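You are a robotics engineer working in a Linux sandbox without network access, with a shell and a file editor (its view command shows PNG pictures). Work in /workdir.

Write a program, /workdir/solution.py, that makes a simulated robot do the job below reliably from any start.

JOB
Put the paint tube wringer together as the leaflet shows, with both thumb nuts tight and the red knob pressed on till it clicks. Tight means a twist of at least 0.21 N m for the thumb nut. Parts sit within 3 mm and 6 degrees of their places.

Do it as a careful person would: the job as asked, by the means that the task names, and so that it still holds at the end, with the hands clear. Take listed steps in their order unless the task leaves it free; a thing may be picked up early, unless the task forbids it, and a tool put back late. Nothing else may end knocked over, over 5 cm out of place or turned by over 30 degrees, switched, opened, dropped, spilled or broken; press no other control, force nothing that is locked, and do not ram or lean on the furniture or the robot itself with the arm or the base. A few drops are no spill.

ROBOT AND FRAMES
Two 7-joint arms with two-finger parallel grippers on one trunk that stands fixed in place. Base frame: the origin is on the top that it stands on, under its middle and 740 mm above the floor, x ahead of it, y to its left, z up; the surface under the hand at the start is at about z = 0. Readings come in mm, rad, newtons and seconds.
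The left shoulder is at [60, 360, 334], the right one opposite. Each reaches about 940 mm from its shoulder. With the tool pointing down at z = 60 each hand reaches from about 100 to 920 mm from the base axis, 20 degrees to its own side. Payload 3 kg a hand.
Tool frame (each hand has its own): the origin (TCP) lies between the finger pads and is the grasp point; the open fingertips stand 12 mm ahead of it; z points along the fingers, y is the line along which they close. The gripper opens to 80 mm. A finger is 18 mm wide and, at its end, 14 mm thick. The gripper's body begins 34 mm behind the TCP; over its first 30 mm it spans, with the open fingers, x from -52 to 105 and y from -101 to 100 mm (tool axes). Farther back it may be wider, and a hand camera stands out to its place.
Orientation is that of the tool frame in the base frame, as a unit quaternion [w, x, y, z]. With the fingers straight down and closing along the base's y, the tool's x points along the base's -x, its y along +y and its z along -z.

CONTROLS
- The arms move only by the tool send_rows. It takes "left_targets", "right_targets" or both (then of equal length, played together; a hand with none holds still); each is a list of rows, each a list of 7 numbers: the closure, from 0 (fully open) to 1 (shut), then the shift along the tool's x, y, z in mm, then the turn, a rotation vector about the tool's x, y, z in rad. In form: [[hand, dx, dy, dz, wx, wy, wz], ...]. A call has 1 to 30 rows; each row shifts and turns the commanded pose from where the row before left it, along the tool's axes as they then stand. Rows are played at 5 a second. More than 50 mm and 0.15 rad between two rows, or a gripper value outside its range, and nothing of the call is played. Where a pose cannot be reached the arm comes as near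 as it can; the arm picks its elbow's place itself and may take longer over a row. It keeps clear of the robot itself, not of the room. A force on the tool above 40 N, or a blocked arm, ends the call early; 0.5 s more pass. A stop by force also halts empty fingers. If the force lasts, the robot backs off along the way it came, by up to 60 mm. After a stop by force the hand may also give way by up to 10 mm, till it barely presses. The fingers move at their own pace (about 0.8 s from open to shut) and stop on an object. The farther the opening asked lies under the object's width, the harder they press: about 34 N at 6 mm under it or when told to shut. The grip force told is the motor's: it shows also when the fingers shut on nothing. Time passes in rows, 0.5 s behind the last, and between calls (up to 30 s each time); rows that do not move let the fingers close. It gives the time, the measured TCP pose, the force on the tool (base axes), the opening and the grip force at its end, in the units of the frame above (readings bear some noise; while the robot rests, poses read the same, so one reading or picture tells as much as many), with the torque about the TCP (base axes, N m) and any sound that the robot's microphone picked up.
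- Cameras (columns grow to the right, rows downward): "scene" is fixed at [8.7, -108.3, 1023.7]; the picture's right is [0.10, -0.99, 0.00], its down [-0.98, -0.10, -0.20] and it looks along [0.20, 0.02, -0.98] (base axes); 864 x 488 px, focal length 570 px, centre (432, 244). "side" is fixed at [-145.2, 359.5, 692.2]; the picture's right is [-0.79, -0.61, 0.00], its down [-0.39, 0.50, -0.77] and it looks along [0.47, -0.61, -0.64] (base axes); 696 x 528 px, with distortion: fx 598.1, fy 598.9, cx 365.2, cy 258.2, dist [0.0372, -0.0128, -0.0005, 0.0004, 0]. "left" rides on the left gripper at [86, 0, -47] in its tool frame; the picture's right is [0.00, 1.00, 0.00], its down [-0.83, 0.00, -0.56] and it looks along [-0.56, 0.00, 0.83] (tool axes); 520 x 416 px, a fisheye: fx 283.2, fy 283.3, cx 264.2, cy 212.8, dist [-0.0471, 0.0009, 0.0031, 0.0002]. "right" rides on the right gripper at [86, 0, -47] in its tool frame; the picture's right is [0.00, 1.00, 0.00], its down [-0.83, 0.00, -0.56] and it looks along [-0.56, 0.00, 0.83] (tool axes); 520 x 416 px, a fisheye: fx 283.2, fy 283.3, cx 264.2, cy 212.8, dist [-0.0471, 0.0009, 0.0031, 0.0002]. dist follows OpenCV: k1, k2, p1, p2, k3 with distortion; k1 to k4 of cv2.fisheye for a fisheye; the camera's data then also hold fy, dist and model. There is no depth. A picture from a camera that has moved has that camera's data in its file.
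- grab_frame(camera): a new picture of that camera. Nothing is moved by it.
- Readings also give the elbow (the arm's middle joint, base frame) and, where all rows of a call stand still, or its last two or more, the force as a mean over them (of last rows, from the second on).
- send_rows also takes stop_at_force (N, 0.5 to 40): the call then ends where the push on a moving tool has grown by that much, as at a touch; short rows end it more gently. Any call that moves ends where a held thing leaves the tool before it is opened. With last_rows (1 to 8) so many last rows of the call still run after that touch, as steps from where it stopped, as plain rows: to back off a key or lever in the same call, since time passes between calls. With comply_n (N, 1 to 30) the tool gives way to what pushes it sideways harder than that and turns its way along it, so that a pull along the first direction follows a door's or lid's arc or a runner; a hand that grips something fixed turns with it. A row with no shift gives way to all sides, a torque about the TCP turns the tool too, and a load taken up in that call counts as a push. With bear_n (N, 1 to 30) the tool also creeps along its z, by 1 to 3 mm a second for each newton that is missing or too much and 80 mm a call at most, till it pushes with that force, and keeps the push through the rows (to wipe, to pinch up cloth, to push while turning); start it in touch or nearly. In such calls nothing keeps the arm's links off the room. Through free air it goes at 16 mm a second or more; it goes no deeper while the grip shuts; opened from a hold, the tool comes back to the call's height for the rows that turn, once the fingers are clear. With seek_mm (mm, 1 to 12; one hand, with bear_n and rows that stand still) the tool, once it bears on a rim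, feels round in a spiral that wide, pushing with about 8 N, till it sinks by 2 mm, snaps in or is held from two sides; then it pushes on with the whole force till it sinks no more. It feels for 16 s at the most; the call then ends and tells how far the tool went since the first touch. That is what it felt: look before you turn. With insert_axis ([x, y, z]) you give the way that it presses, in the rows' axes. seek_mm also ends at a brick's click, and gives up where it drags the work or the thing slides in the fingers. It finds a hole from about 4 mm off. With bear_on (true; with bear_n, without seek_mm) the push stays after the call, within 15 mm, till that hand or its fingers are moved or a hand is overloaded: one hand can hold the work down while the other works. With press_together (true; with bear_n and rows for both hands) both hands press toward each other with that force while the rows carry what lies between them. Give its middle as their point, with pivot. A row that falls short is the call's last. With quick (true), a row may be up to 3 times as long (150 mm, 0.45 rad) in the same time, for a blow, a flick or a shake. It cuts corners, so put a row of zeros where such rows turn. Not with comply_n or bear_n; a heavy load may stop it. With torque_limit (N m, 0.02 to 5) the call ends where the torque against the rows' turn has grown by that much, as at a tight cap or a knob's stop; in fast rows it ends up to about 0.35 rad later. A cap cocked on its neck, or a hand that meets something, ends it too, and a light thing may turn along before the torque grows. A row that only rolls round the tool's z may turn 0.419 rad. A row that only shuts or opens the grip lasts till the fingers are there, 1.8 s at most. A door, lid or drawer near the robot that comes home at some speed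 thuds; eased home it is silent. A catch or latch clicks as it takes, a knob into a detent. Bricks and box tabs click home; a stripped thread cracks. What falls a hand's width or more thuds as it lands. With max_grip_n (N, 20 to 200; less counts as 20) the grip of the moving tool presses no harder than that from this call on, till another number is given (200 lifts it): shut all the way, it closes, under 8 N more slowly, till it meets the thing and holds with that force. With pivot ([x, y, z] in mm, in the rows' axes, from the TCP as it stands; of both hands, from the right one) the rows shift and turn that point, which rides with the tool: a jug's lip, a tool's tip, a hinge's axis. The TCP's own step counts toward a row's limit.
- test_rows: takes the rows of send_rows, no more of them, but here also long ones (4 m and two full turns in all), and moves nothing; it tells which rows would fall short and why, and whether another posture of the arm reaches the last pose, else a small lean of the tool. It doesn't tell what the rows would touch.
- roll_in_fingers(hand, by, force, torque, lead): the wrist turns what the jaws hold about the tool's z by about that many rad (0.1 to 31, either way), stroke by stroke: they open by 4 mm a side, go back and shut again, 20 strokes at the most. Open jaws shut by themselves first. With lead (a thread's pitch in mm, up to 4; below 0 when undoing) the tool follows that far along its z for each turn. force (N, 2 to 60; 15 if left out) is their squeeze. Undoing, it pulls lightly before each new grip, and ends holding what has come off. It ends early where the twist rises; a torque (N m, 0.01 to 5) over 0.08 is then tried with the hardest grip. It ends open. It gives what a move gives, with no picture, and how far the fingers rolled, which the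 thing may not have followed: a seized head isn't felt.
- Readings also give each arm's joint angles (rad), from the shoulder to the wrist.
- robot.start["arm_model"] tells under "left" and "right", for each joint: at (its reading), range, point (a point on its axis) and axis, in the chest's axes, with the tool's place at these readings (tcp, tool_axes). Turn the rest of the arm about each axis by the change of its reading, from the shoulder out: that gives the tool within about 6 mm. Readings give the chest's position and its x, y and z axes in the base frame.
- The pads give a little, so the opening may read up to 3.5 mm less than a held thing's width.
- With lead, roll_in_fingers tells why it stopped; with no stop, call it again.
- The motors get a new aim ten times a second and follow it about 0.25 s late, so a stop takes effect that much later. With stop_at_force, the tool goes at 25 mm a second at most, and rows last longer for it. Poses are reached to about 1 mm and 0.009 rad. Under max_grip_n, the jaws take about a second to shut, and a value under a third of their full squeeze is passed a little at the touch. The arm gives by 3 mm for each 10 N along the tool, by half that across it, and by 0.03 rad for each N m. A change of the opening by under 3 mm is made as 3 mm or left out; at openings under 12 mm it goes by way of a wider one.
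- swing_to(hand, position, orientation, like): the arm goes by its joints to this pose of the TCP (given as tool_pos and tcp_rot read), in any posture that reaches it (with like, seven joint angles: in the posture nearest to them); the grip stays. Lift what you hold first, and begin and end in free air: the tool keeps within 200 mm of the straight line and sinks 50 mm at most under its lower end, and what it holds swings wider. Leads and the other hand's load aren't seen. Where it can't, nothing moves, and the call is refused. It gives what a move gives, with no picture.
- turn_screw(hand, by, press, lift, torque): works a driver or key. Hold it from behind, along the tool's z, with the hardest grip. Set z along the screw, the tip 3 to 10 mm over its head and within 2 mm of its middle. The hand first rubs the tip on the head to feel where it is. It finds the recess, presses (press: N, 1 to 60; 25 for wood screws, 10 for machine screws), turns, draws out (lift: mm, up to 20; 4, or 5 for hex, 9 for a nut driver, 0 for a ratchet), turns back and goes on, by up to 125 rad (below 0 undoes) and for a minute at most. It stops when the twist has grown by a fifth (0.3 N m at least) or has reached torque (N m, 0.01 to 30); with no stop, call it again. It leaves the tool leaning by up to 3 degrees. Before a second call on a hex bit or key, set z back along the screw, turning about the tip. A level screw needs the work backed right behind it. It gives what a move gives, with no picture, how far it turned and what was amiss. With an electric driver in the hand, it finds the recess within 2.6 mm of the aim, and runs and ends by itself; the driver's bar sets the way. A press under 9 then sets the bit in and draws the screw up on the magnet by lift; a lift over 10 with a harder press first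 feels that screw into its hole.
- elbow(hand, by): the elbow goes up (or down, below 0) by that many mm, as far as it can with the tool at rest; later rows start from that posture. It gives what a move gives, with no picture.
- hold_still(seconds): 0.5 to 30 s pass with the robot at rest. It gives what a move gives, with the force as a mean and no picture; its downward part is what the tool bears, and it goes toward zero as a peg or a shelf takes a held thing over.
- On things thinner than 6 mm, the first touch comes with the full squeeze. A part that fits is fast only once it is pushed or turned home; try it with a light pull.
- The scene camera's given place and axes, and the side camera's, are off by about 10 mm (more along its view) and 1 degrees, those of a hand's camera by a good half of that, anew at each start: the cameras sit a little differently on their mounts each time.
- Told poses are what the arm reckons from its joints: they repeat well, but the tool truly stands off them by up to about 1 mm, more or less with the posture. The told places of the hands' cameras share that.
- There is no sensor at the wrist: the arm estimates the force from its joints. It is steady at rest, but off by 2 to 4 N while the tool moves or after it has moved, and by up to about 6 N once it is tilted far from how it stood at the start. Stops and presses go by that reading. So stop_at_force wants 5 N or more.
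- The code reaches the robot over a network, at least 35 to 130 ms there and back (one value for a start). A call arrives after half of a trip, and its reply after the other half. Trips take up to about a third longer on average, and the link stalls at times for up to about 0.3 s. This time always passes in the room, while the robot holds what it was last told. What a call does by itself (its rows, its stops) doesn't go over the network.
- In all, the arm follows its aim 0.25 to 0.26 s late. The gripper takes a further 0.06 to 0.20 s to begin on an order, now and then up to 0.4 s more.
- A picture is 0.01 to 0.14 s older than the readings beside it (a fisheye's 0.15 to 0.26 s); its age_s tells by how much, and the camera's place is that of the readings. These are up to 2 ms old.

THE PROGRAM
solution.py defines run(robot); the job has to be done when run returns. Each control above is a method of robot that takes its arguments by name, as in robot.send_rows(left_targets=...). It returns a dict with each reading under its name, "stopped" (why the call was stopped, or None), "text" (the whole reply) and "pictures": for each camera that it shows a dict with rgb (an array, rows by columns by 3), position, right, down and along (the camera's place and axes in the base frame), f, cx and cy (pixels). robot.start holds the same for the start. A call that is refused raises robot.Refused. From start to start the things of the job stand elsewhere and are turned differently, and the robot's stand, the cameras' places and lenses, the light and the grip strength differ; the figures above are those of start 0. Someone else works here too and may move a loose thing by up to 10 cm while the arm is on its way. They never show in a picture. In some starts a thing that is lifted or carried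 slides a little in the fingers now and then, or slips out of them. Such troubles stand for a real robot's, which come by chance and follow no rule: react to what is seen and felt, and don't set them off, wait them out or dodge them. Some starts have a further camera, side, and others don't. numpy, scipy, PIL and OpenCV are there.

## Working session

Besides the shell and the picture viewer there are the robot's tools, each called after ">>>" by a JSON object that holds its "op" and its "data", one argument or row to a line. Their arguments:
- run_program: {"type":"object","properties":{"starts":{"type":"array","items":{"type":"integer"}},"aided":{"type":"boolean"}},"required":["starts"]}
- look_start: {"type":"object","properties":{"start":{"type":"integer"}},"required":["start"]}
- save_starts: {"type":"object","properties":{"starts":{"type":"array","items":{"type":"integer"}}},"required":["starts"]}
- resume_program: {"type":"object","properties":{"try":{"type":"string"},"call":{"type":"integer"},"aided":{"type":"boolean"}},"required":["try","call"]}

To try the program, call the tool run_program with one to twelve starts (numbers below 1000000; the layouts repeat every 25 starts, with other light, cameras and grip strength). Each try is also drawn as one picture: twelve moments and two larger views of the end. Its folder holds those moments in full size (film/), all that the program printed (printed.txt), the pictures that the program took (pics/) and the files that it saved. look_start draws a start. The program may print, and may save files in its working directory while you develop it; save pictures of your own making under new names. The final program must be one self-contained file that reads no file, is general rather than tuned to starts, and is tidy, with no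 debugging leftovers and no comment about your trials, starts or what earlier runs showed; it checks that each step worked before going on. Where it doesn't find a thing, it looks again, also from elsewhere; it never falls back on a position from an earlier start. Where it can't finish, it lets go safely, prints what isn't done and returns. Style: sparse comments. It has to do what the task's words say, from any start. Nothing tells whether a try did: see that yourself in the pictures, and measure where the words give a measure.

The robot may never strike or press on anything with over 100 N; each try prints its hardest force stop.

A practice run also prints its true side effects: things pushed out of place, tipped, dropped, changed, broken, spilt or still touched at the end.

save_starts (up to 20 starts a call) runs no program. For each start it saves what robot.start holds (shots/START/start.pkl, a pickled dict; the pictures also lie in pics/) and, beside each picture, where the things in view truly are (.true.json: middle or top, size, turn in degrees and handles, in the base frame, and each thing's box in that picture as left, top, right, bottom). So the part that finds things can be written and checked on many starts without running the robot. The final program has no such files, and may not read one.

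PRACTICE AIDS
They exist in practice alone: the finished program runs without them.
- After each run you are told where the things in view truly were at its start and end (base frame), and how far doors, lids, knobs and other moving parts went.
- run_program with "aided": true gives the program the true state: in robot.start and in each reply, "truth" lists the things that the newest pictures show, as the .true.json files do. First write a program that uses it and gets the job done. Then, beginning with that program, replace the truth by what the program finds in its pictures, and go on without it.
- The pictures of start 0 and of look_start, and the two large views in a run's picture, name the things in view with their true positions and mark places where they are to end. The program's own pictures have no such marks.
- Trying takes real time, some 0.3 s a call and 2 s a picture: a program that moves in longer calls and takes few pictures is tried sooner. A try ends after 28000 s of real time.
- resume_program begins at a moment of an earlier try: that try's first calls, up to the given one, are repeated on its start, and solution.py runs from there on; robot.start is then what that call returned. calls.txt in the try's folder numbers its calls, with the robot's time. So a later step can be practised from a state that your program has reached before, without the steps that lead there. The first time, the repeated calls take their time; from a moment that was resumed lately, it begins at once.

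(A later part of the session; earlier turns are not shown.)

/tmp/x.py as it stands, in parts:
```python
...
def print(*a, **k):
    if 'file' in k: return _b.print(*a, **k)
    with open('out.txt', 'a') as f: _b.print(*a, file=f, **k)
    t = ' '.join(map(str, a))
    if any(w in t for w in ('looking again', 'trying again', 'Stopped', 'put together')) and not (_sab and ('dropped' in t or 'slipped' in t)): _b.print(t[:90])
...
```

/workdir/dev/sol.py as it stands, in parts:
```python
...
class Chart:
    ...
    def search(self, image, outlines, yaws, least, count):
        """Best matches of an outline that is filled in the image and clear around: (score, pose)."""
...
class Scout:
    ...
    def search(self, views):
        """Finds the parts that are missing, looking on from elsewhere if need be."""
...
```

View /workdir/out/a.png

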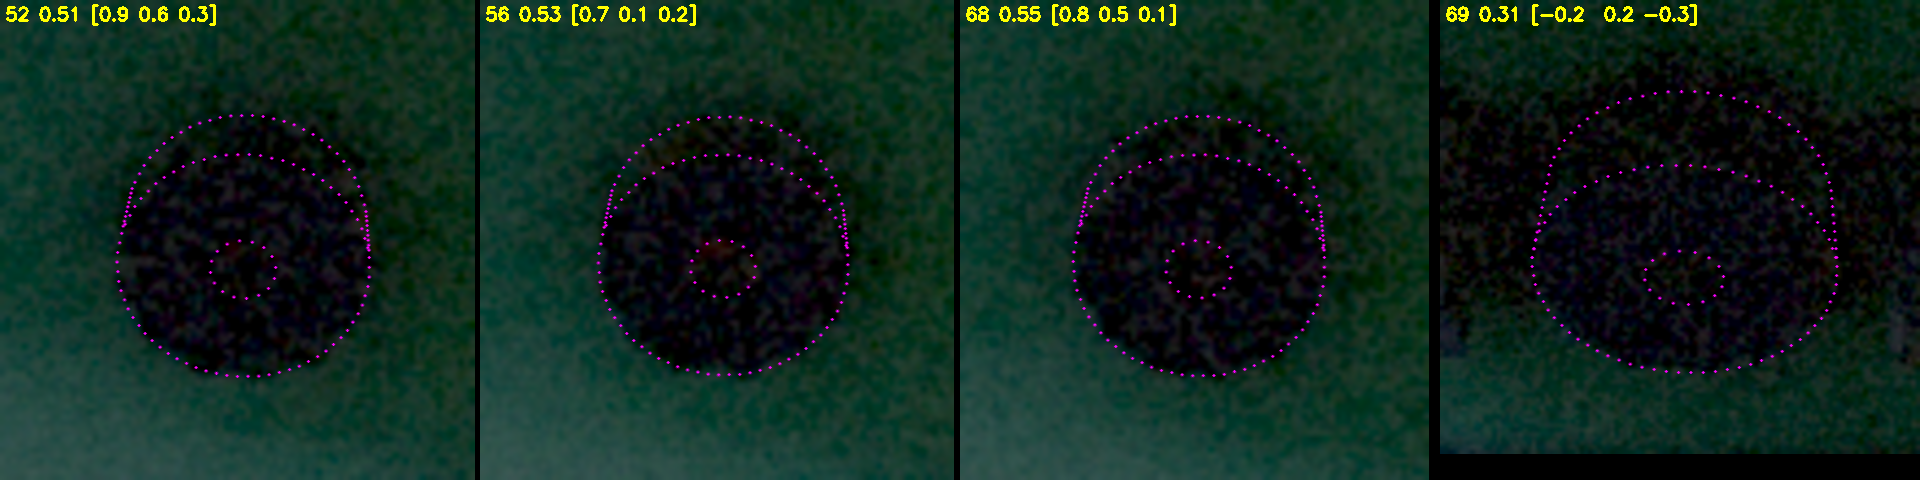

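```bash
cd /workdir/dev; cat > sc.py <<'E'
import re,glob,sys,collections,numpy as np
D=collections.defaultdict(list)
for f in sorted(sum((glob.glob(f'/workdir/runs/{p}_start*/out.txt') for p in sys.argv[1:]),[])):
    kind=None; d=f.split('/')[-2]
    for l in open(f):
        m=re.search(r'(long roller|short roller|brass block|bridge plate|thumb nut|tube guide|red knob) (right|left) (direct|shift)',l)
        if m: kind=m[1]
        for key,pat in (('above',r'above: ([\d.]+)'),('down',r'down: ([\d.]+)'),('hand',r'in hand: ([\d.]+)/([\d.]+) \['),('lies',r'lies: ([\d.]+)'),('seated',r'seated: ([\d.]+) [1-9]')):
            for m in re.finditer(pat,l): D[key,kind].append((max(map(float,m.groups())),d))
        m=re.search(r'fitted, share ([\d.]+) (\d+)',l)
        if m: D['cal',None].append((float(m[1]),d+'/'+m[2]))
        m=re.search(r'leaflet ([\d.]+) ',l)
        if m: D['leaflet',None].append((float(m[1]),d))
for k in sorted(D,key=str):
    v=sorted(D[k]); print(k,len(v),'median',v[len(v)//2][0],' '.join(f'{s}@{d.replace("_start",":")}' for s,d in v[:5]))
E
python3 sc.py 031 032 034 041
```

```text
('above', 'brass block') 115 median 0.88 0.0@032:21 0.59@041:32 0.63@041:25 0.67@034:8 0.68@032:8
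('above', 'bridge plate') 46 median 0.97 0.92@041:32 0.93@032:8 0.93@034:22 0.93@034:8 0.94@031:13
('above', 'long roller') 38 median 0.81 0.75@032:16 0.76@034:17 0.77@031:10 0.77@041:25 0.78@031:11
('above', 'red knob') 56 median 0.68 0.58@032:5 0.6@034:20 0.6@041:34 0.6@041:36 0.61@041:43
('above', 'short roller') 45 median 0.8 0.68@034:8 0.72@032:8 0.75@034:19 0.75@034:22 0.75@041:32
('above', 'thumb nut') 111 median 0.77 0.46@032:21 0.47@034:21 0.51@041:46 0.51@041:46 0.54@041:46
('above', 'tube guide') 48 median 0.89 0.67@034:8 0.7@032:8 0.73@034:20 0.8@034:17 0.8@034:20
('cal', None) 43 median 0.74 0.65@041:43/0 0.67@032:8/0 0.68@032:2/0 0.68@034:8/0 0.68@041:34/0
('down', 'brass block') 113 median 0.91 0.0@031:6 0.4@034:19 0.5@041:37 0.65@041:35 0.73@041:31
('down', 'bridge plate') 46 median 0.94 0.06@041:34 0.69@031:11 0.86@032:2 0.89@034:15 0.9@032:21
('down', 'long roller') 38 median 0.76 0.4@031:16 0.61@041:34 0.65@034:15 0.66@041:36 0.67@032:2
('down', 'red knob') 46 median 0.69 0.45@032:8 0.5@032:8 0.51@032:8 0.52@034:22 0.55@034:17
('down', 'short roller') 43 median 0.77 0.5@031:11 0.67@041:32 0.67@041:46 0.69@032:2 0.69@034:8
('down', 'thumb nut') 100 median 0.62 0.01@041:26 0.03@034:20 0.18@041:46 0.18@041:46 0.29@032:21
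('down', 'tube guide') 45 median 0.85 0.72@032:8 0.76@034:8 0.78@032:5 0.79@031:11 0.79@031:18
('hand', 'brass block') 180 median 0.95 0.68@031:18 0.83@031:9 0.86@031:10 0.86@031:13 0.86@031:18
('hand', 'bridge plate') 76 median 0.95 0.68@031:11 0.71@031:11 0.82@031:10 0.83@031:18 0.86@032:2
('hand', 'long roller') 82 median 0.87 0.37@031:16 0.49@031:16 0.52@031:9 0.54@031:9 0.58@031:16
('hand', 'red knob') 100 median 0.83 0.55@031:9 0.63@031:6 0.68@031:13 0.7@032:8 0.71@032:8
('hand', 'short roller') 79 median 0.88 0.37@031:9 0.44@031:18 0.48@031:11 0.54@031:11 0.54@031:9
('hand', 'thumb nut') 168 median 0.84 0.54@031:9 0.59@031:9 0.66@031:9 0.67@031:10 0.67@031:6
('hand', 'tube guide') 59 median 0.91 0.48@031:11 0.56@031:9 0.61@031:10 0.69@031:6 0.71@031:13
('leaflet', None) 76 median 0.64 0.0@032:16 0.0@034:22 0.0@041:35 0.19@041:31 0.23@031:16
('lies', 'brass block') 35 median 0.85 0.62@041:37 0.63@034:24 0.74@034:8 0.76@041:32 0.77@041:43
('lies', 'bridge plate') 6 median 0.98 0.97@034:21 0.97@041:38 0.98@032:14 0.98@034:19 0.98@034:24
('lies', 'long roller') 1 median 0.75 0.75@041:25
('lies', 'red knob') 12 median 0.7 0.49@032:8 0.55@041:32 0.61@032:8 0.63@032:8 0.69@034:8
('lies', 'short roller') 7 median 0.8 0.7@032:21 0.71@041:32 0.79@041:46 0.8@034:22 0.84@041:31
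('lies', 'thumb nut') 27 median 0.81 0.71@031:13 0.71@032:2 0.72@034:21 0.72@041:38 0.75@041:35
('lies', 'tube guide') 9 median 0.86 0.75@032:8 0.76@034:8 0.82@041:43 0.84@031:18 0.86@034:21
('seated', 'brass block') 73 median 0.89 0.74@034:15 0.78@034:8 0.78@041:31 0.8@031:13 0.8@041:26
('seated', 'bridge plate') 36 median 0.81 0.66@032:2 0.74@041:37 0.77@032:2 0.77@041:32 0.78@032:16
('seated', 'long roller') 50 median 0.78 0.69@034:19 0.71@031:9 0.71@032:2 0.71@041:32 0.72@032:4
('seated', 'red knob') 11 median 0.81 0.75@031:9 0.75@031:9 0.77@031:10 0.77@031:13 0.8@032:3
('seated', 'short roller') 37 median 0.84 0.72@041:46 0.74@041:26 0.75@031:13 0.77@031:10 0.77@031:6
('seated', 'thumb nut') 26 median 0.82 0.67@032:8 0.69@031:18 0.71@031:11 0.71@032:3 0.73@031:9
('seated', 'tube guide') 36 median 0.87 0.71@041:32 0.72@034:22 0.76@032:14 0.77@031:18 0.77@032:3
```

```bash
cd /workdir && ls . src dev runs | head -150 && wc -l src/* && cat dev/build.sh dev/res.sh
```

```text
.:
dev
out
pics
runs
shots
solution.py
src
start0

dev:
__pycache__
b1.py
b2.py
build.sh
c1.py
c2.py
c3.py
c4.py
c5.py
c6.py
cal.py
cam.py
e1.py
e2.py
e3.py
e4.pkl
e4.py
e5.py
e6.py
e7.py
e8.py
f1.py
f2.py
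fit0.py
fr.py
frame5.pkl
g1.py
j_job_old.py
k1.py
k2.py
k3.py
k4.py
kin0.py
l.py
lay.py
list.py
m1.py
m2.py
n1.py
n2.py
n3.py
n4.py
o1.txt
o2.txt
p1.py
p10.py
p11.py
p12.py
p13.py
p14.py
p15.py
p2.py
p3.py
p4.py
p5.py
p6.py
p7.py
p8.py
p9.py
r_d.py
r_e.py
r_log.py
r_m.py
r_p.py
r_probe.py
r_s.py
r_survey.py
r_t.py
raw.py
res.sh
s.py
sabotage.off
sc.py
self.pkl
sol.py
st.py
t1.py
v0.py
v1.py
v10.py
v2.py
v3.py
v4.py
v5.py
v6.py
v7.py
v8.py
v9.py
vv.py
w1.py
w2.py
w3.py
w4.py
x0.py
z.py
z2.py
zz.py

runs:
003_start0
004_start5
005_start5
006_start5
007_start5
008_start21
008_start7
009_start2
010_start2
011_start2
012_start2
013_start2
014_start2
015_start2
016_start2
017_start2
018_start20
019_start20
020_start20
021_start20
022_start20
023_start20
024_start20
025_start20
026_start20
027_start0
027_start1
027_start10
027_start11
027_start12
027_start13
027_start3
027_start4
027_start6
027_start7
027_start8
027_start9
028_start0
028_start12
    97 src/a_math.py
   134 src/b_kin.py
   201 src/c_room.py
   119 src/d_arm.py
   134 src/e_shapes.py
   157 src/f_kinds.py
   167 src/g_view.py
   125 src/g_wfind.py
   231 src/h_plan.py
   253 src/i_survey.py
   454 src/j_job.py
  2072 total
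#!/bin/bash
# usage: build.sh [extra.py]  -> solution.py ; always writes dev/sol.py
cd /workdir; cat src/*.py > dev/sol.py; cat dev/sol.py $1 > solution.py
#!/bin/bash
# res.sh TRY STEP CALL | res.sh (fresh)
cd /workdir; if [ -n "$1" ]; then echo "$1 $2 $3" > dev/resume.txt; else rm -f dev/resume.txt; fi; dev/build.sh dev/r_log.py
```

```bash
cd /workdir && cat src/j_job.py
```

```text
# ---------------------------------------------------------------- the job

PITCH, THREAD = 1.0, 8.7
RUN_DOWN_TORQUE = 0.25
NIP_TORQUES = (0.42, 0.33, 0.27)


def plane_along(point, normal, direction):
    """Axes at a point with z along the normal and y as near as can be to the direction."""
    x = np.cross(direction, normal)
    x /= np.linalg.norm(x)
    return pose(point, np.array([x, np.cross(normal, x), normal]).T)


def squared(in_hand):
    """The closing fingers turn a part till its nearest axis lies along their way."""
    axis = in_hand[:3, np.abs(in_hand[1, :3]).argmax()]
    return nudge(np.r_[0, 0, 0, np.cross(axis, EY) * np.sign(axis[1])]) @ in_hand


def short_of(arm, target, way):
    return (target - arm.tool)[:3, 3] @ way


def slide(arm, target, way, short, force):
    """Moves the hand along the way till it is that far short of the target, or meets something."""
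    arm.move(shift(*(short_of(arm, target, way) - short) * way) @ arm.tool, speed=15, stop_at_force=force)


class Job(Scout):
    def shifts_of(self, parts, room):
        """Ways to take any of the parts, to put it down more handily and nearer to the right way up."""
        picks = []
        for turning, (arm, toll), part in product((True, False), ((self.right, 11), (self.left, 13)), parts):
            stage, rest = part.kind.lie(part.place)
            toll += 10 * (stage + part.shifts) + 14 * (not turning)
            if (turning or stage) and all(move.cost > toll + 4 for move in picks):
                self.park(room.other(arm))
                if turning:
                    rest = next(better for lower, better in part.kind.rests if lower == max(stage - 1, 0))
                for move in shift_picks(room, arm, part, rest, self.random):
                    move.cost += toll
                    picks.append(move)
        return cheapest(picks)

    def hemmed_in(self):
        """Ways to take a part from beside the frame that would be hard to get at once the wringer has grown."""
        room, kinds = self.room, [kind for kind, _ in STEPS]
        for part in room.loose():
            turn_at = kinds.index(part.kind)
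            if turn_at and not part.cleared and np.linalg.norm((part.place - room.frame)[:2, 3]) < 170:
                later = copy.copy(room)
                later.parts = ([Part(kind, room.frame @ seat) for kind, seat in STEPS[:turn_at + (kinds.count(part.kind) > 1)]]
                               + [other for other in room.parts if kinds.index(other.kind) >= turn_at])
                cost = min((move.cost for move in self.shifts_of([part], later)), default=np.inf)
                picks = self.shifts_of([part], room) if cost > 19 else []
                print('hemmed', part.kind.name, round(cost, 1), picks and round(picks[0].cost, 1))  # dbg
                if picks and picks[0].cost < cost - 2:
                    return picks
                part.cleared = True
        return []

    def choose(self, kind, seat):
        """The best ways to take a part of this kind straight to its seat, or else to shift it or another."""
        room = self.room
        parts = [part for part in room.loose() if part.kind is kind]
        self.grips, picks = {}, self.hemmed_in() if room.parts == room.loose() else []
        if picks:
            return picks
        for arm, toll in ((self.right, 0), (self.left, 3)):
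            self.park(room.other(arm))
            self.grips[arm] = [(cost + toll, *rest) for cost, *rest in seat_grips(room, arm, parts[0], seat)]
            for part in parts:
                picks += direct_picks(room, arm, part, part.place, self.grips[arm])
            if picks and cheapest(picks)[0].cost < 11 + 10 * min(part.shifts for part in parts):
                return cheapest(picks)
        if any(self.grips.values()):
            picks += self.shifts_of(parts, room)
            if not picks:
                self.draw_out(parts[0])
        if not picks:
            self.grips = {}
            points = [part.middle for part in parts] + [room.frame[:3, 3]]
            picks = self.shifts_of([other for other in room.loose() if other not in parts and not other.shifts
                                    and np.linalg.norm(other.middle - points, axis=1).min() < 130], room)
        if not picks:
            raise Failed(f'no hand can get at the {kind.name}')
        return cheapest(picks)

    def draw_out(self, part):
        """Draws a part that cannot be gripped where it lies out into the open, if there is a way."""
        for arm in self.room.arms:
            self.park(self.room.other(arm))
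            moves = drag_moves(self.room, arm, part)
            if moves:
                arm.open_to(0)
                above, touch, end = self.travel(arm, moves).path
                arm.way_out.append(above)
                arm.move(shift(z=-min(14, part.middle[2] + 2)) @ touch, speed=25, stop_at_force=6)
                print('  drag from', (arm.tool - touch)[:3, 3].round(1), (end - touch)[:3, 3].round(), arm.force)  # dbg
                arm.move(pose((end - touch)[:3, 3]) @ arm.tool, speed=25, bear_n=8, stop_at_force=15)
                print('  drag to', (arm.tool - end)[:3, 3].round(1), arm.force, arm.reply['stopped'])  # dbg
                arm.way_out[-1] = shift(z=45) @ arm.tool
                self.lose(part, (part.middle + end[:3, 3]) / 2)
                raise Failed(f'the {part.kind.name} had to be drawn into the open')

    def hover(self, picks):
        """Goes over a part and looks at it again. Returns the move, or None if that has to be planned anew."""
        room, arm = self.room, picks[0].arm
        self.park(room.other(arm))
        if not arm.calibrated:
            self.calibrate(arm)
        arm.open_to(picks[0].opening)
        move = self.travel(arm, [move for move in picks if move.arm is arm and move.opening == picks[0].opening])
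        part, kind, blockers = move.part, move.part.kind, room.things(move.part, holders=False)
        self.focus, view = part.middle, self.look(arm)
        print(kind.name, arm.side, 'direct' if move.rest is None else 'shift', round(move.cost, 1), 'at', arm.reply['clock'])  # dbg
        if not view.shows(kind.shape, move.place, blockers):
            view = self.view_of(arm, part.middle, heading(arm.tool), 100, blockers)
            self.travel(arm, [move])
        place, score = locate(kind.shape, move.place, [view], blockers, square(10), 12)
        print(f'  above: {score:.2f}', twist(inverse(move.place) @ place).round(2))  # dbg
        moved = max(apart(place, move.place)) > 3.5
        if score < (CERTAIN if moved else SURE):
            room.parts.remove(part)
            raise Failed(f'the {kind.name} is not where it was')
        self.note(part, place)
        move.view = view
        return None if moved else move

    def take(self, move):
        arm, part, kind = move.arm, move.part, move.part.kind
        place, blockers = part.place, self.room.things(part, holders=False)
        arm.settle_at(pose(move.lift) @ place @ move.hold, 100, 0.6)
        arm.feel_to(place @ move.hold)
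        view = self.look(arm)
        if view.shows(kind.shape, place, blockers):
            place, _ = fit(kind.shape, place, [move.view, view], blockers, (2, 2, 1.5, 0.3, 0.3, 2), 6)
            place, edges = fit(kind.shape, place, [view], blockers, (0.5, 0.5, 0.5, 0.3, 0.3, 1), 3)
            print(f'  down: {edges:.2f}', twist(inverse(part.place) @ place).round(2))  # dbg
            if edges < 0.55 and likeness(kind.shape, place, [view], blockers)[1][0] < 0.25:
                raise Failed(f'the {kind.name} is not between the fingers')
            if apart(arm.tool, place @ move.hold)[0] > 0.5:
                arm.move(place @ move.hold, speed=25, stop_at_force=8)
        arm.in_hand = arm.as_taken = squared(inverse(arm.tool) @ place)
        arm.open_to(0)
        arm.play(arm.still(2))
        if not max(move.width - 5, 1) < arm.width < (move.width + 3 if move.rest is None else move.opening - 1):
            raise Failed(f'the fingers did not close well on the {kind.name}')
        arm.held, arm.held_width = part, arm.width

    def lift(self, arm):
        part, way_out = arm.held, list(arm.way_out)
        arm.back_out()
        self.check_grip(arm)
        if arm.reply['stopped']:
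            self.let_go(arm, 6)
            arm.way_out = way_out
            self.lose(part, part.middle)
            raise Failed(f'the {part.kind.name} does not come free')

    def check_grip(self, arm):
        part = arm.held
        if arm.width < arm.held_width - min(4, arm.held_width / 2):
            arm.held = None
            self.lose(part, arm.tool[:3, 3])
            raise Failed(f'the {part.kind.name} slipped out of the fingers')

    def lose(self, part, near):
        self.room.parts.remove(part)
        self.tumbled.add(part.kind)
        self.focus, self.dismissed = near, []

    def inspect_load(self, arm, view):
        """Finds how the held part sits in the fingers, where it may have slid or turned."""
        self.check_grip(arm)
        kind, tool, blockers = arm.held.kind, view.tool, self.room.things()
        if not view.shows(kind.shape, tool @ arm.in_hand, blockers):
            return
        pivot = plane_along(carry(tool, (0, 0, 5)), tool[:3, 1], -EZ)
        # From so close, bright parts mirror their surroundings, and only edges count.
        shape = kind.shape.colourless()
        place, score = judge(shape, tool @ arm.in_hand, [view], blockers, (0.7, 1, 1, 0.6, 0.6, 1), 3, pivot)
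        for span, angle, gain in (((-2, 2, -2, 12), 14, 0.05), ((-6, 6, -6, 14), 40, 0.15)):
            slid, better = locate(shape, tool @ arm.as_taken, [view], blockers, span, angle,
                                  (0.7, 4, 1.2, 0.8, 0.8, angle / 3), pivot)
            print(f'  in hand: {score:.2f}/{better:.2f}', end='')  # dbg
            if better > score + gain:
                place, score = slid, better
            if score > 0.78:
                break
        if score < 0.6:
            raise Failed(f'the {kind.name} has moved in the fingers')
        arm.in_hand = inverse(tool) @ place
        print('', (arm.in_hand[:3, 3] - arm.as_taken[:3, 3]).round(1), np.degrees(rotvec(arm.in_hand[:3, :3] @ arm.as_taken[:3, :3].T)).round(1), end='')  # dbg

    def align(self, arm, seat):
        """Places the held part and the frame from one picture, and returns the frame's place."""
        room, view = self.room, self.look(arm)
        self.inspect_load(arm, view)
        blockers = room.things(frame=False) + arm.held.kind.boxes.at(arm.tool @ arm.in_hand, 1.5)
        frame, share = fit(FRAME_SHAPE, room.frame, [view], blockers, (1.5, 1.5, 1.5, 0.2, 0.2, 0.4), 4, room.frame @ seat)
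        print(f'  frame: {share:.2f}', twist(inverse(room.frame) @ frame)[:3].round(1))  # dbg
        return frame if share > 0.3 else room.frame

    def let_go(self, arm, play):
        arm.open_to(min(arm.width + 1 + play, 80))
        arm.play(arm.still(2))
        arm.held = None

    def put_down(self, arm, rest, choosy):
        room, part, kind = self.room, arm.held, arm.held.kind
        moves = put_moves(room, arm, part, rest, inverse(arm.in_hand), arm.width, arm.q)
        if choosy and kind.stage(rest) == 0:
            for move in moves[:12]:
                move.cost += min((pick.cost for each, grips in self.grips.items()
                                  for pick in direct_picks(room, each, part, move.place, grips)), default=30)
            moves = cheapest(moves[:12])
        move = self.travel(arm, moves)
        place = move.path[-1] @ arm.in_hand
        with contextlib.suppress(Failed):
            self.inspect_load(arm, self.look(arm))
        if not arm.held:
            raise Failed(f'the {kind.name} slipped out of the fingers')
        arm.way_out.append(arm.tool)
        arm.move(shift(z=-2) @ place @ inverse(arm.in_hand), speed=50, stop_at_force=6)
        print('  put down', (arm.tool @ arm.in_hand - place)[:3, 3].round(1), move.place[:3, 3].round())  # dbg
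        if choosy and (arm.tool @ arm.in_hand - place)[2, 3] > 4:
            room.clutter += kind.boxes.at(move.place, 15)
            raise Failed(f'something lies under the {kind.name}')
        self.let_go(arm, 8)
        arm.back_out()
        turned = kind.stage(part.place) > 0
        part.place, part.lift, part.shifts, part.cleared = move.place, LIFT * EZ, part.shifts + 1, True
        view, blockers, score = self.look(arm), room.things(part), 1
        if view.shows(kind.shape, part.place, blockers):
            part.place, score = locate(kind.shape, move.place, [view], blockers, square(10), 45)
            print(f'  lies: {score:.2f}', twist(inverse(move.place) @ part.place).round(2))  # dbg
        if turned or score < CERTAIN:
            self.lose(part, move.place[:3, 3])
            raise Failed(f'the {kind.name} may not lie as it was put down')

    def present(self, arm, seat):
        """Brings the held part up to its seat. Returns where the tool has to go from there, and which way."""
        room, hold = self.room, inverse(arm.in_hand)
        choices = (seat_moves(room, arm, arm.held, seat, spin(hold[:3, 1], tilt) @ hold, arm.width + 1, 0)
                   for tilt in (0, 1.5, -1.5, 3, -3))
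        move = self.travel(arm, next(filter(None, choices), []))
        *approach, release = [inverse(room.frame) @ tool @ arm.in_hand for tool in move.path]
        frame = self.align(arm, seat)
        for place in approach[1:]:
            arm.feel_to(frame @ place @ inverse(arm.in_hand))
        frame = self.align(arm, seat)
        arm.settle_at(frame @ approach[-1] @ inverse(arm.in_hand), 20, 0.3)
        arm.way_out.append(arm.tool)
        way = frame[:3, :3] @ (release - approach[-1])[:3, 3]
        return frame @ release @ inverse(arm.in_hand), way / np.linalg.norm(way)

    def engage(self, arm, seat):
        """Gets the held part into its seat, or a nut on to its stud. Returns the tool's pose at the seat, and the way."""
        part = arm.held
        to_go = (self.room.frame @ seat - part.place)[:3, 3]
        if part.kind is NUT and np.linalg.norm(to_go[:2]) < 3 and abs(to_go[2]) < THREAD:
            return pose(to_go * EZ) @ arm.tool, -EZ
        self.lift(arm)
        part.place = self.room.frame @ seat
        push = {NUT: self.start_nut, KNOB: self.press_on}.get(part.kind, self.slide_in)
        for tries_left in (2, 1, 0):
            try:
                target, way = self.present(arm, seat)
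                push(arm, target, way)
                return target, way
            except Failed as trouble:
                if not (tries_left and arm.held):
                    raise
                print(f'{trouble}; trying again')
                self.check_grip(arm)
                arm.back_out()
                arm.move(shift(z=25) @ arm.tool, speed=50, stop_at_force=15)
                self.inspect_load(arm, self.look(arm))

    def mount(self, arm, seat):
        part = arm.held
        target, way = self.engage(arm, seat)
        part.place = self.room.frame @ seat
        if part.kind is NUT:
            self.tighten(arm, target, way)
        else:
            self.let_go(arm, 6)
        arm.back_out()
        # The nut's twist and the knob's click have already told that they are home.
        if part.kind not in (NUT, KNOB) and not self.is_seated(arm, part, LIKELY):
            raise Failed(f'the {part.kind.name} does not sit in its place')
        part.mounted = True

    def slide_in(self, arm, target, way):
        # A part that is let go above its seat meets nothing that it could be pressed against.
        beyond = 0 if apart(target @ arm.in_hand, arm.held.place)[0] > 3 else 2
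        for _ in range(4):
            before = short_of(arm, target, way)
            slide(arm, target, way, -beyond, 14)
            print('  in:', bool(arm.reply['stopped']), (arm.tool - target)[:3, 3].round(1), arm.force)  # dbg
            self.check_grip(arm)
            if short_of(arm, target, way) > max(1.5, before - 1):
                arm.press(way, 12, 3)
                print('  seek:', (arm.tool - target)[:3, 3].round(1), tail(arm))  # dbg
            if short_of(arm, target, way) < 1.5:
                return
        if short_of(arm, target, way) > 4:
            raise Failed(f'the {arm.held.kind.name} does not go in')

    def start_nut(self, arm, target, way):
        arm.move(target, speed=15, stop_at_force=6)
        print('  touch:', (arm.tool - target)[:3, 3].round(1), arm.force)  # dbg
        if short_of(arm, target, way) > THREAD:
            arm.press(way, 8, 3)
            print('  seek:', (arm.tool - target)[:3, 3].round(1), tail(arm))  # dbg
        self.check_grip(arm)
        if not 2 < short_of(arm, target, way) < THREAD:
            raise Failed('the thumb nut does not go on its stud')

    def tighten(self, arm, target, way):
        """Runs the nut down and nips it up as hard as the fingers' grip allows."""
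        part, arm.held, to_go = arm.held, None, short_of(arm, target, way)
        for _ in range(10):
            reached = arm.roll(by=31, lead=PITCH, torque=RUN_DOWN_TORQUE)
            to_go -= PITCH * arm.reply['fingers rolled'] / (2 * np.pi)
            # The hand creeps over the strokes, so its height is set anew.
            if to_go < (2.5 if reached else -2):
                slide(arm, target, way, 0.5, 8)
                if any(arm.roll(by=1.2, force=60, torque=torque) for torque in NIP_TORQUES):
                    return
            slide(arm, target, way, 3.5, 8)
        arm.open_to(0)
        if arm.width > arm.held_width / 2:
            raise Stuck('the thumb nut does not get tight')
        self.lose(part, part.middle)
        raise Failed('the thumb nut came off its stud')

    def press_on(self, arm, target, way):
        arm.clicked = False
        arm.move(target, speed=15, stop_at_force=8)
        print('  touch:', (arm.tool - target)[:3, 3].round(1), arm.force)  # dbg
        for _ in range(3):
            arm.press(way, 30, 3)
            print('  press:', (arm.tool - target)[:3, 3].round(1), arm.force, arm.clicked, tail(arm))  # dbg
            if arm.clicked:
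                return
            self.check_grip(arm)
        raise Failed('the red knob does not click')

    def is_seated(self, arm, part, least):
        """Looks for a part in its seat. If it is not home, it is noted where it is seen, or else as lost."""
        room, kind, seated = self.room, part.kind, part.place
        outer, *_, before, last = (room.frame[:3, :3] @ out[:3, 3] for out in kind.entries[0][1])
        blockers, pivot = room.things(part), plane_along(part.middle, room.frame[:3, 0], before - last)
        views, place, score, part.lift = [self.look(arm)], seated, 0, outer
        for yaws in ((), (0, 130, -130)):
            views = [view for view in views + self.views_of(arm, part.middle, yaws, 110, room.things(part, frame=False))
                     if view.shows(kind.shape, seated, blockers)]
            if views:
                place, score = locate(kind.shape, seated, views, blockers, (-1, 1, -2, 22), 10, (1, 6, 0.7, 1, 2, 4), pivot)
            distance, angle = apart(place, seated)
            print(f'  seated: {score:.2f}', len(views), (place - seated)[:3, 3].round(1), round(angle, 1))  # dbg
            if score > least and distance < 2.8 and angle < 5:
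                return True
        part.place, self.focus = place, part.middle
        if score < SURE or (place - seated)[:3, 3] @ pivot[:3, 1] < -3:
            self.lose(part, part.middle)
        return False

    def fell_in(self, kind, seat):
        """Tells whether a part that slipped out over its seat has gone home by itself."""
        part = Part(kind, self.room.frame @ seat)
        if kind not in self.tumbled or kind not in self.missing() or np.linalg.norm((part.middle - self.focus)[:2]) > 70:
            return False
        self.room.parts.append(part)
        part.mounted = self.is_seated(self.right, part, SURE) and kind not in (NUT, KNOB)
        return part.mounted

    def empty_hands(self):
        self.pause()
        for arm in self.room.arms:
            part = arm.held
            with contextlib.suppress(Failed):
                if part:
                    self.check_grip(arm)
                    arm.back_out()
                    upward = (arm.tool @ arm.in_hand)[2, :3]
                    self.put_down(arm, max((rest for _, rest in part.kind.rests), key=lambda rest: rest[2, :3] @ upward), False)
            if arm.held:
                arm.way_out.append(arm.tool)
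                arm.move(shift(z=-arm.tool[2, 3]) @ arm.tool, speed=50, stop_at_force=6)
                self.lose(part, arm.tool[:3, 3])
            if arm.closure == 1:
                self.let_go(arm, 6)
            arm.back_out()

    def recover(self, kind, seat):
        """Gets the hands empty and clear and takes stock anew. Tells whether the step turns out to be done."""
        self.empty_hands()
        self.park(self.left)
        self.room.surveyed, focus = False, self.focus
        done = self.fell_in(kind, seat)
        views = self.views_of(self.right, focus * [1, 1, 0], (0, 110, -110), 190)
        self.refresh(views)
        self.search(views)
        return done

    def step(self, kind, seat):
        troubled, searches_left = False, 3
        for _ in range(20):
            try:
                if troubled and self.recover(kind, seat):
                    return
                troubled = False
                if all(part.kind is not kind for part in self.room.loose()):
                    if not searches_left:
                        raise Stuck(f'the {kind.name} was not found')
                    searches_left -= 1
                    self.tumbled.add(kind)
                    raise Failed(f'no {kind.name} is in sight')
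                move = self.hover(self.choose(kind, seat))
                if move is None:
                    continue
                self.take(move)
                if move.rest is None:
                    return self.mount(move.arm, seat)
                self.lift(move.arm)
                self.put_down(move.arm, move.rest, True)
            except Failed as trouble:
                print(f'{trouble}; looking again')
                troubled = True
        raise Stuck(f'the {kind.name} could not be mounted')


def tail(arm):  # dbg
    return arm.reply['text'].split('chest axes')[-1].split('\n', 1)[-1].replace('\n', ' | ')[:300]  # dbg
  # dbg
  # dbg
def run(robot):
    job, steps = Job(robot), list(STEPS)
    try:
        job.survey()
        while steps:
            job.step(*steps[0])
            steps.pop(0)
        print('The wringer is put together.')
    except (Failed, Stuck, robot.Refused) as trouble:
        print(f'Stopped, since {trouble}. Not done:', ', '.join(kind.name for kind, _ in steps))
    with contextlib.suppress(Failed, robot.Refused):
        job.empty_hands()
        job.park(job.left)
        job.park(job.right)
```

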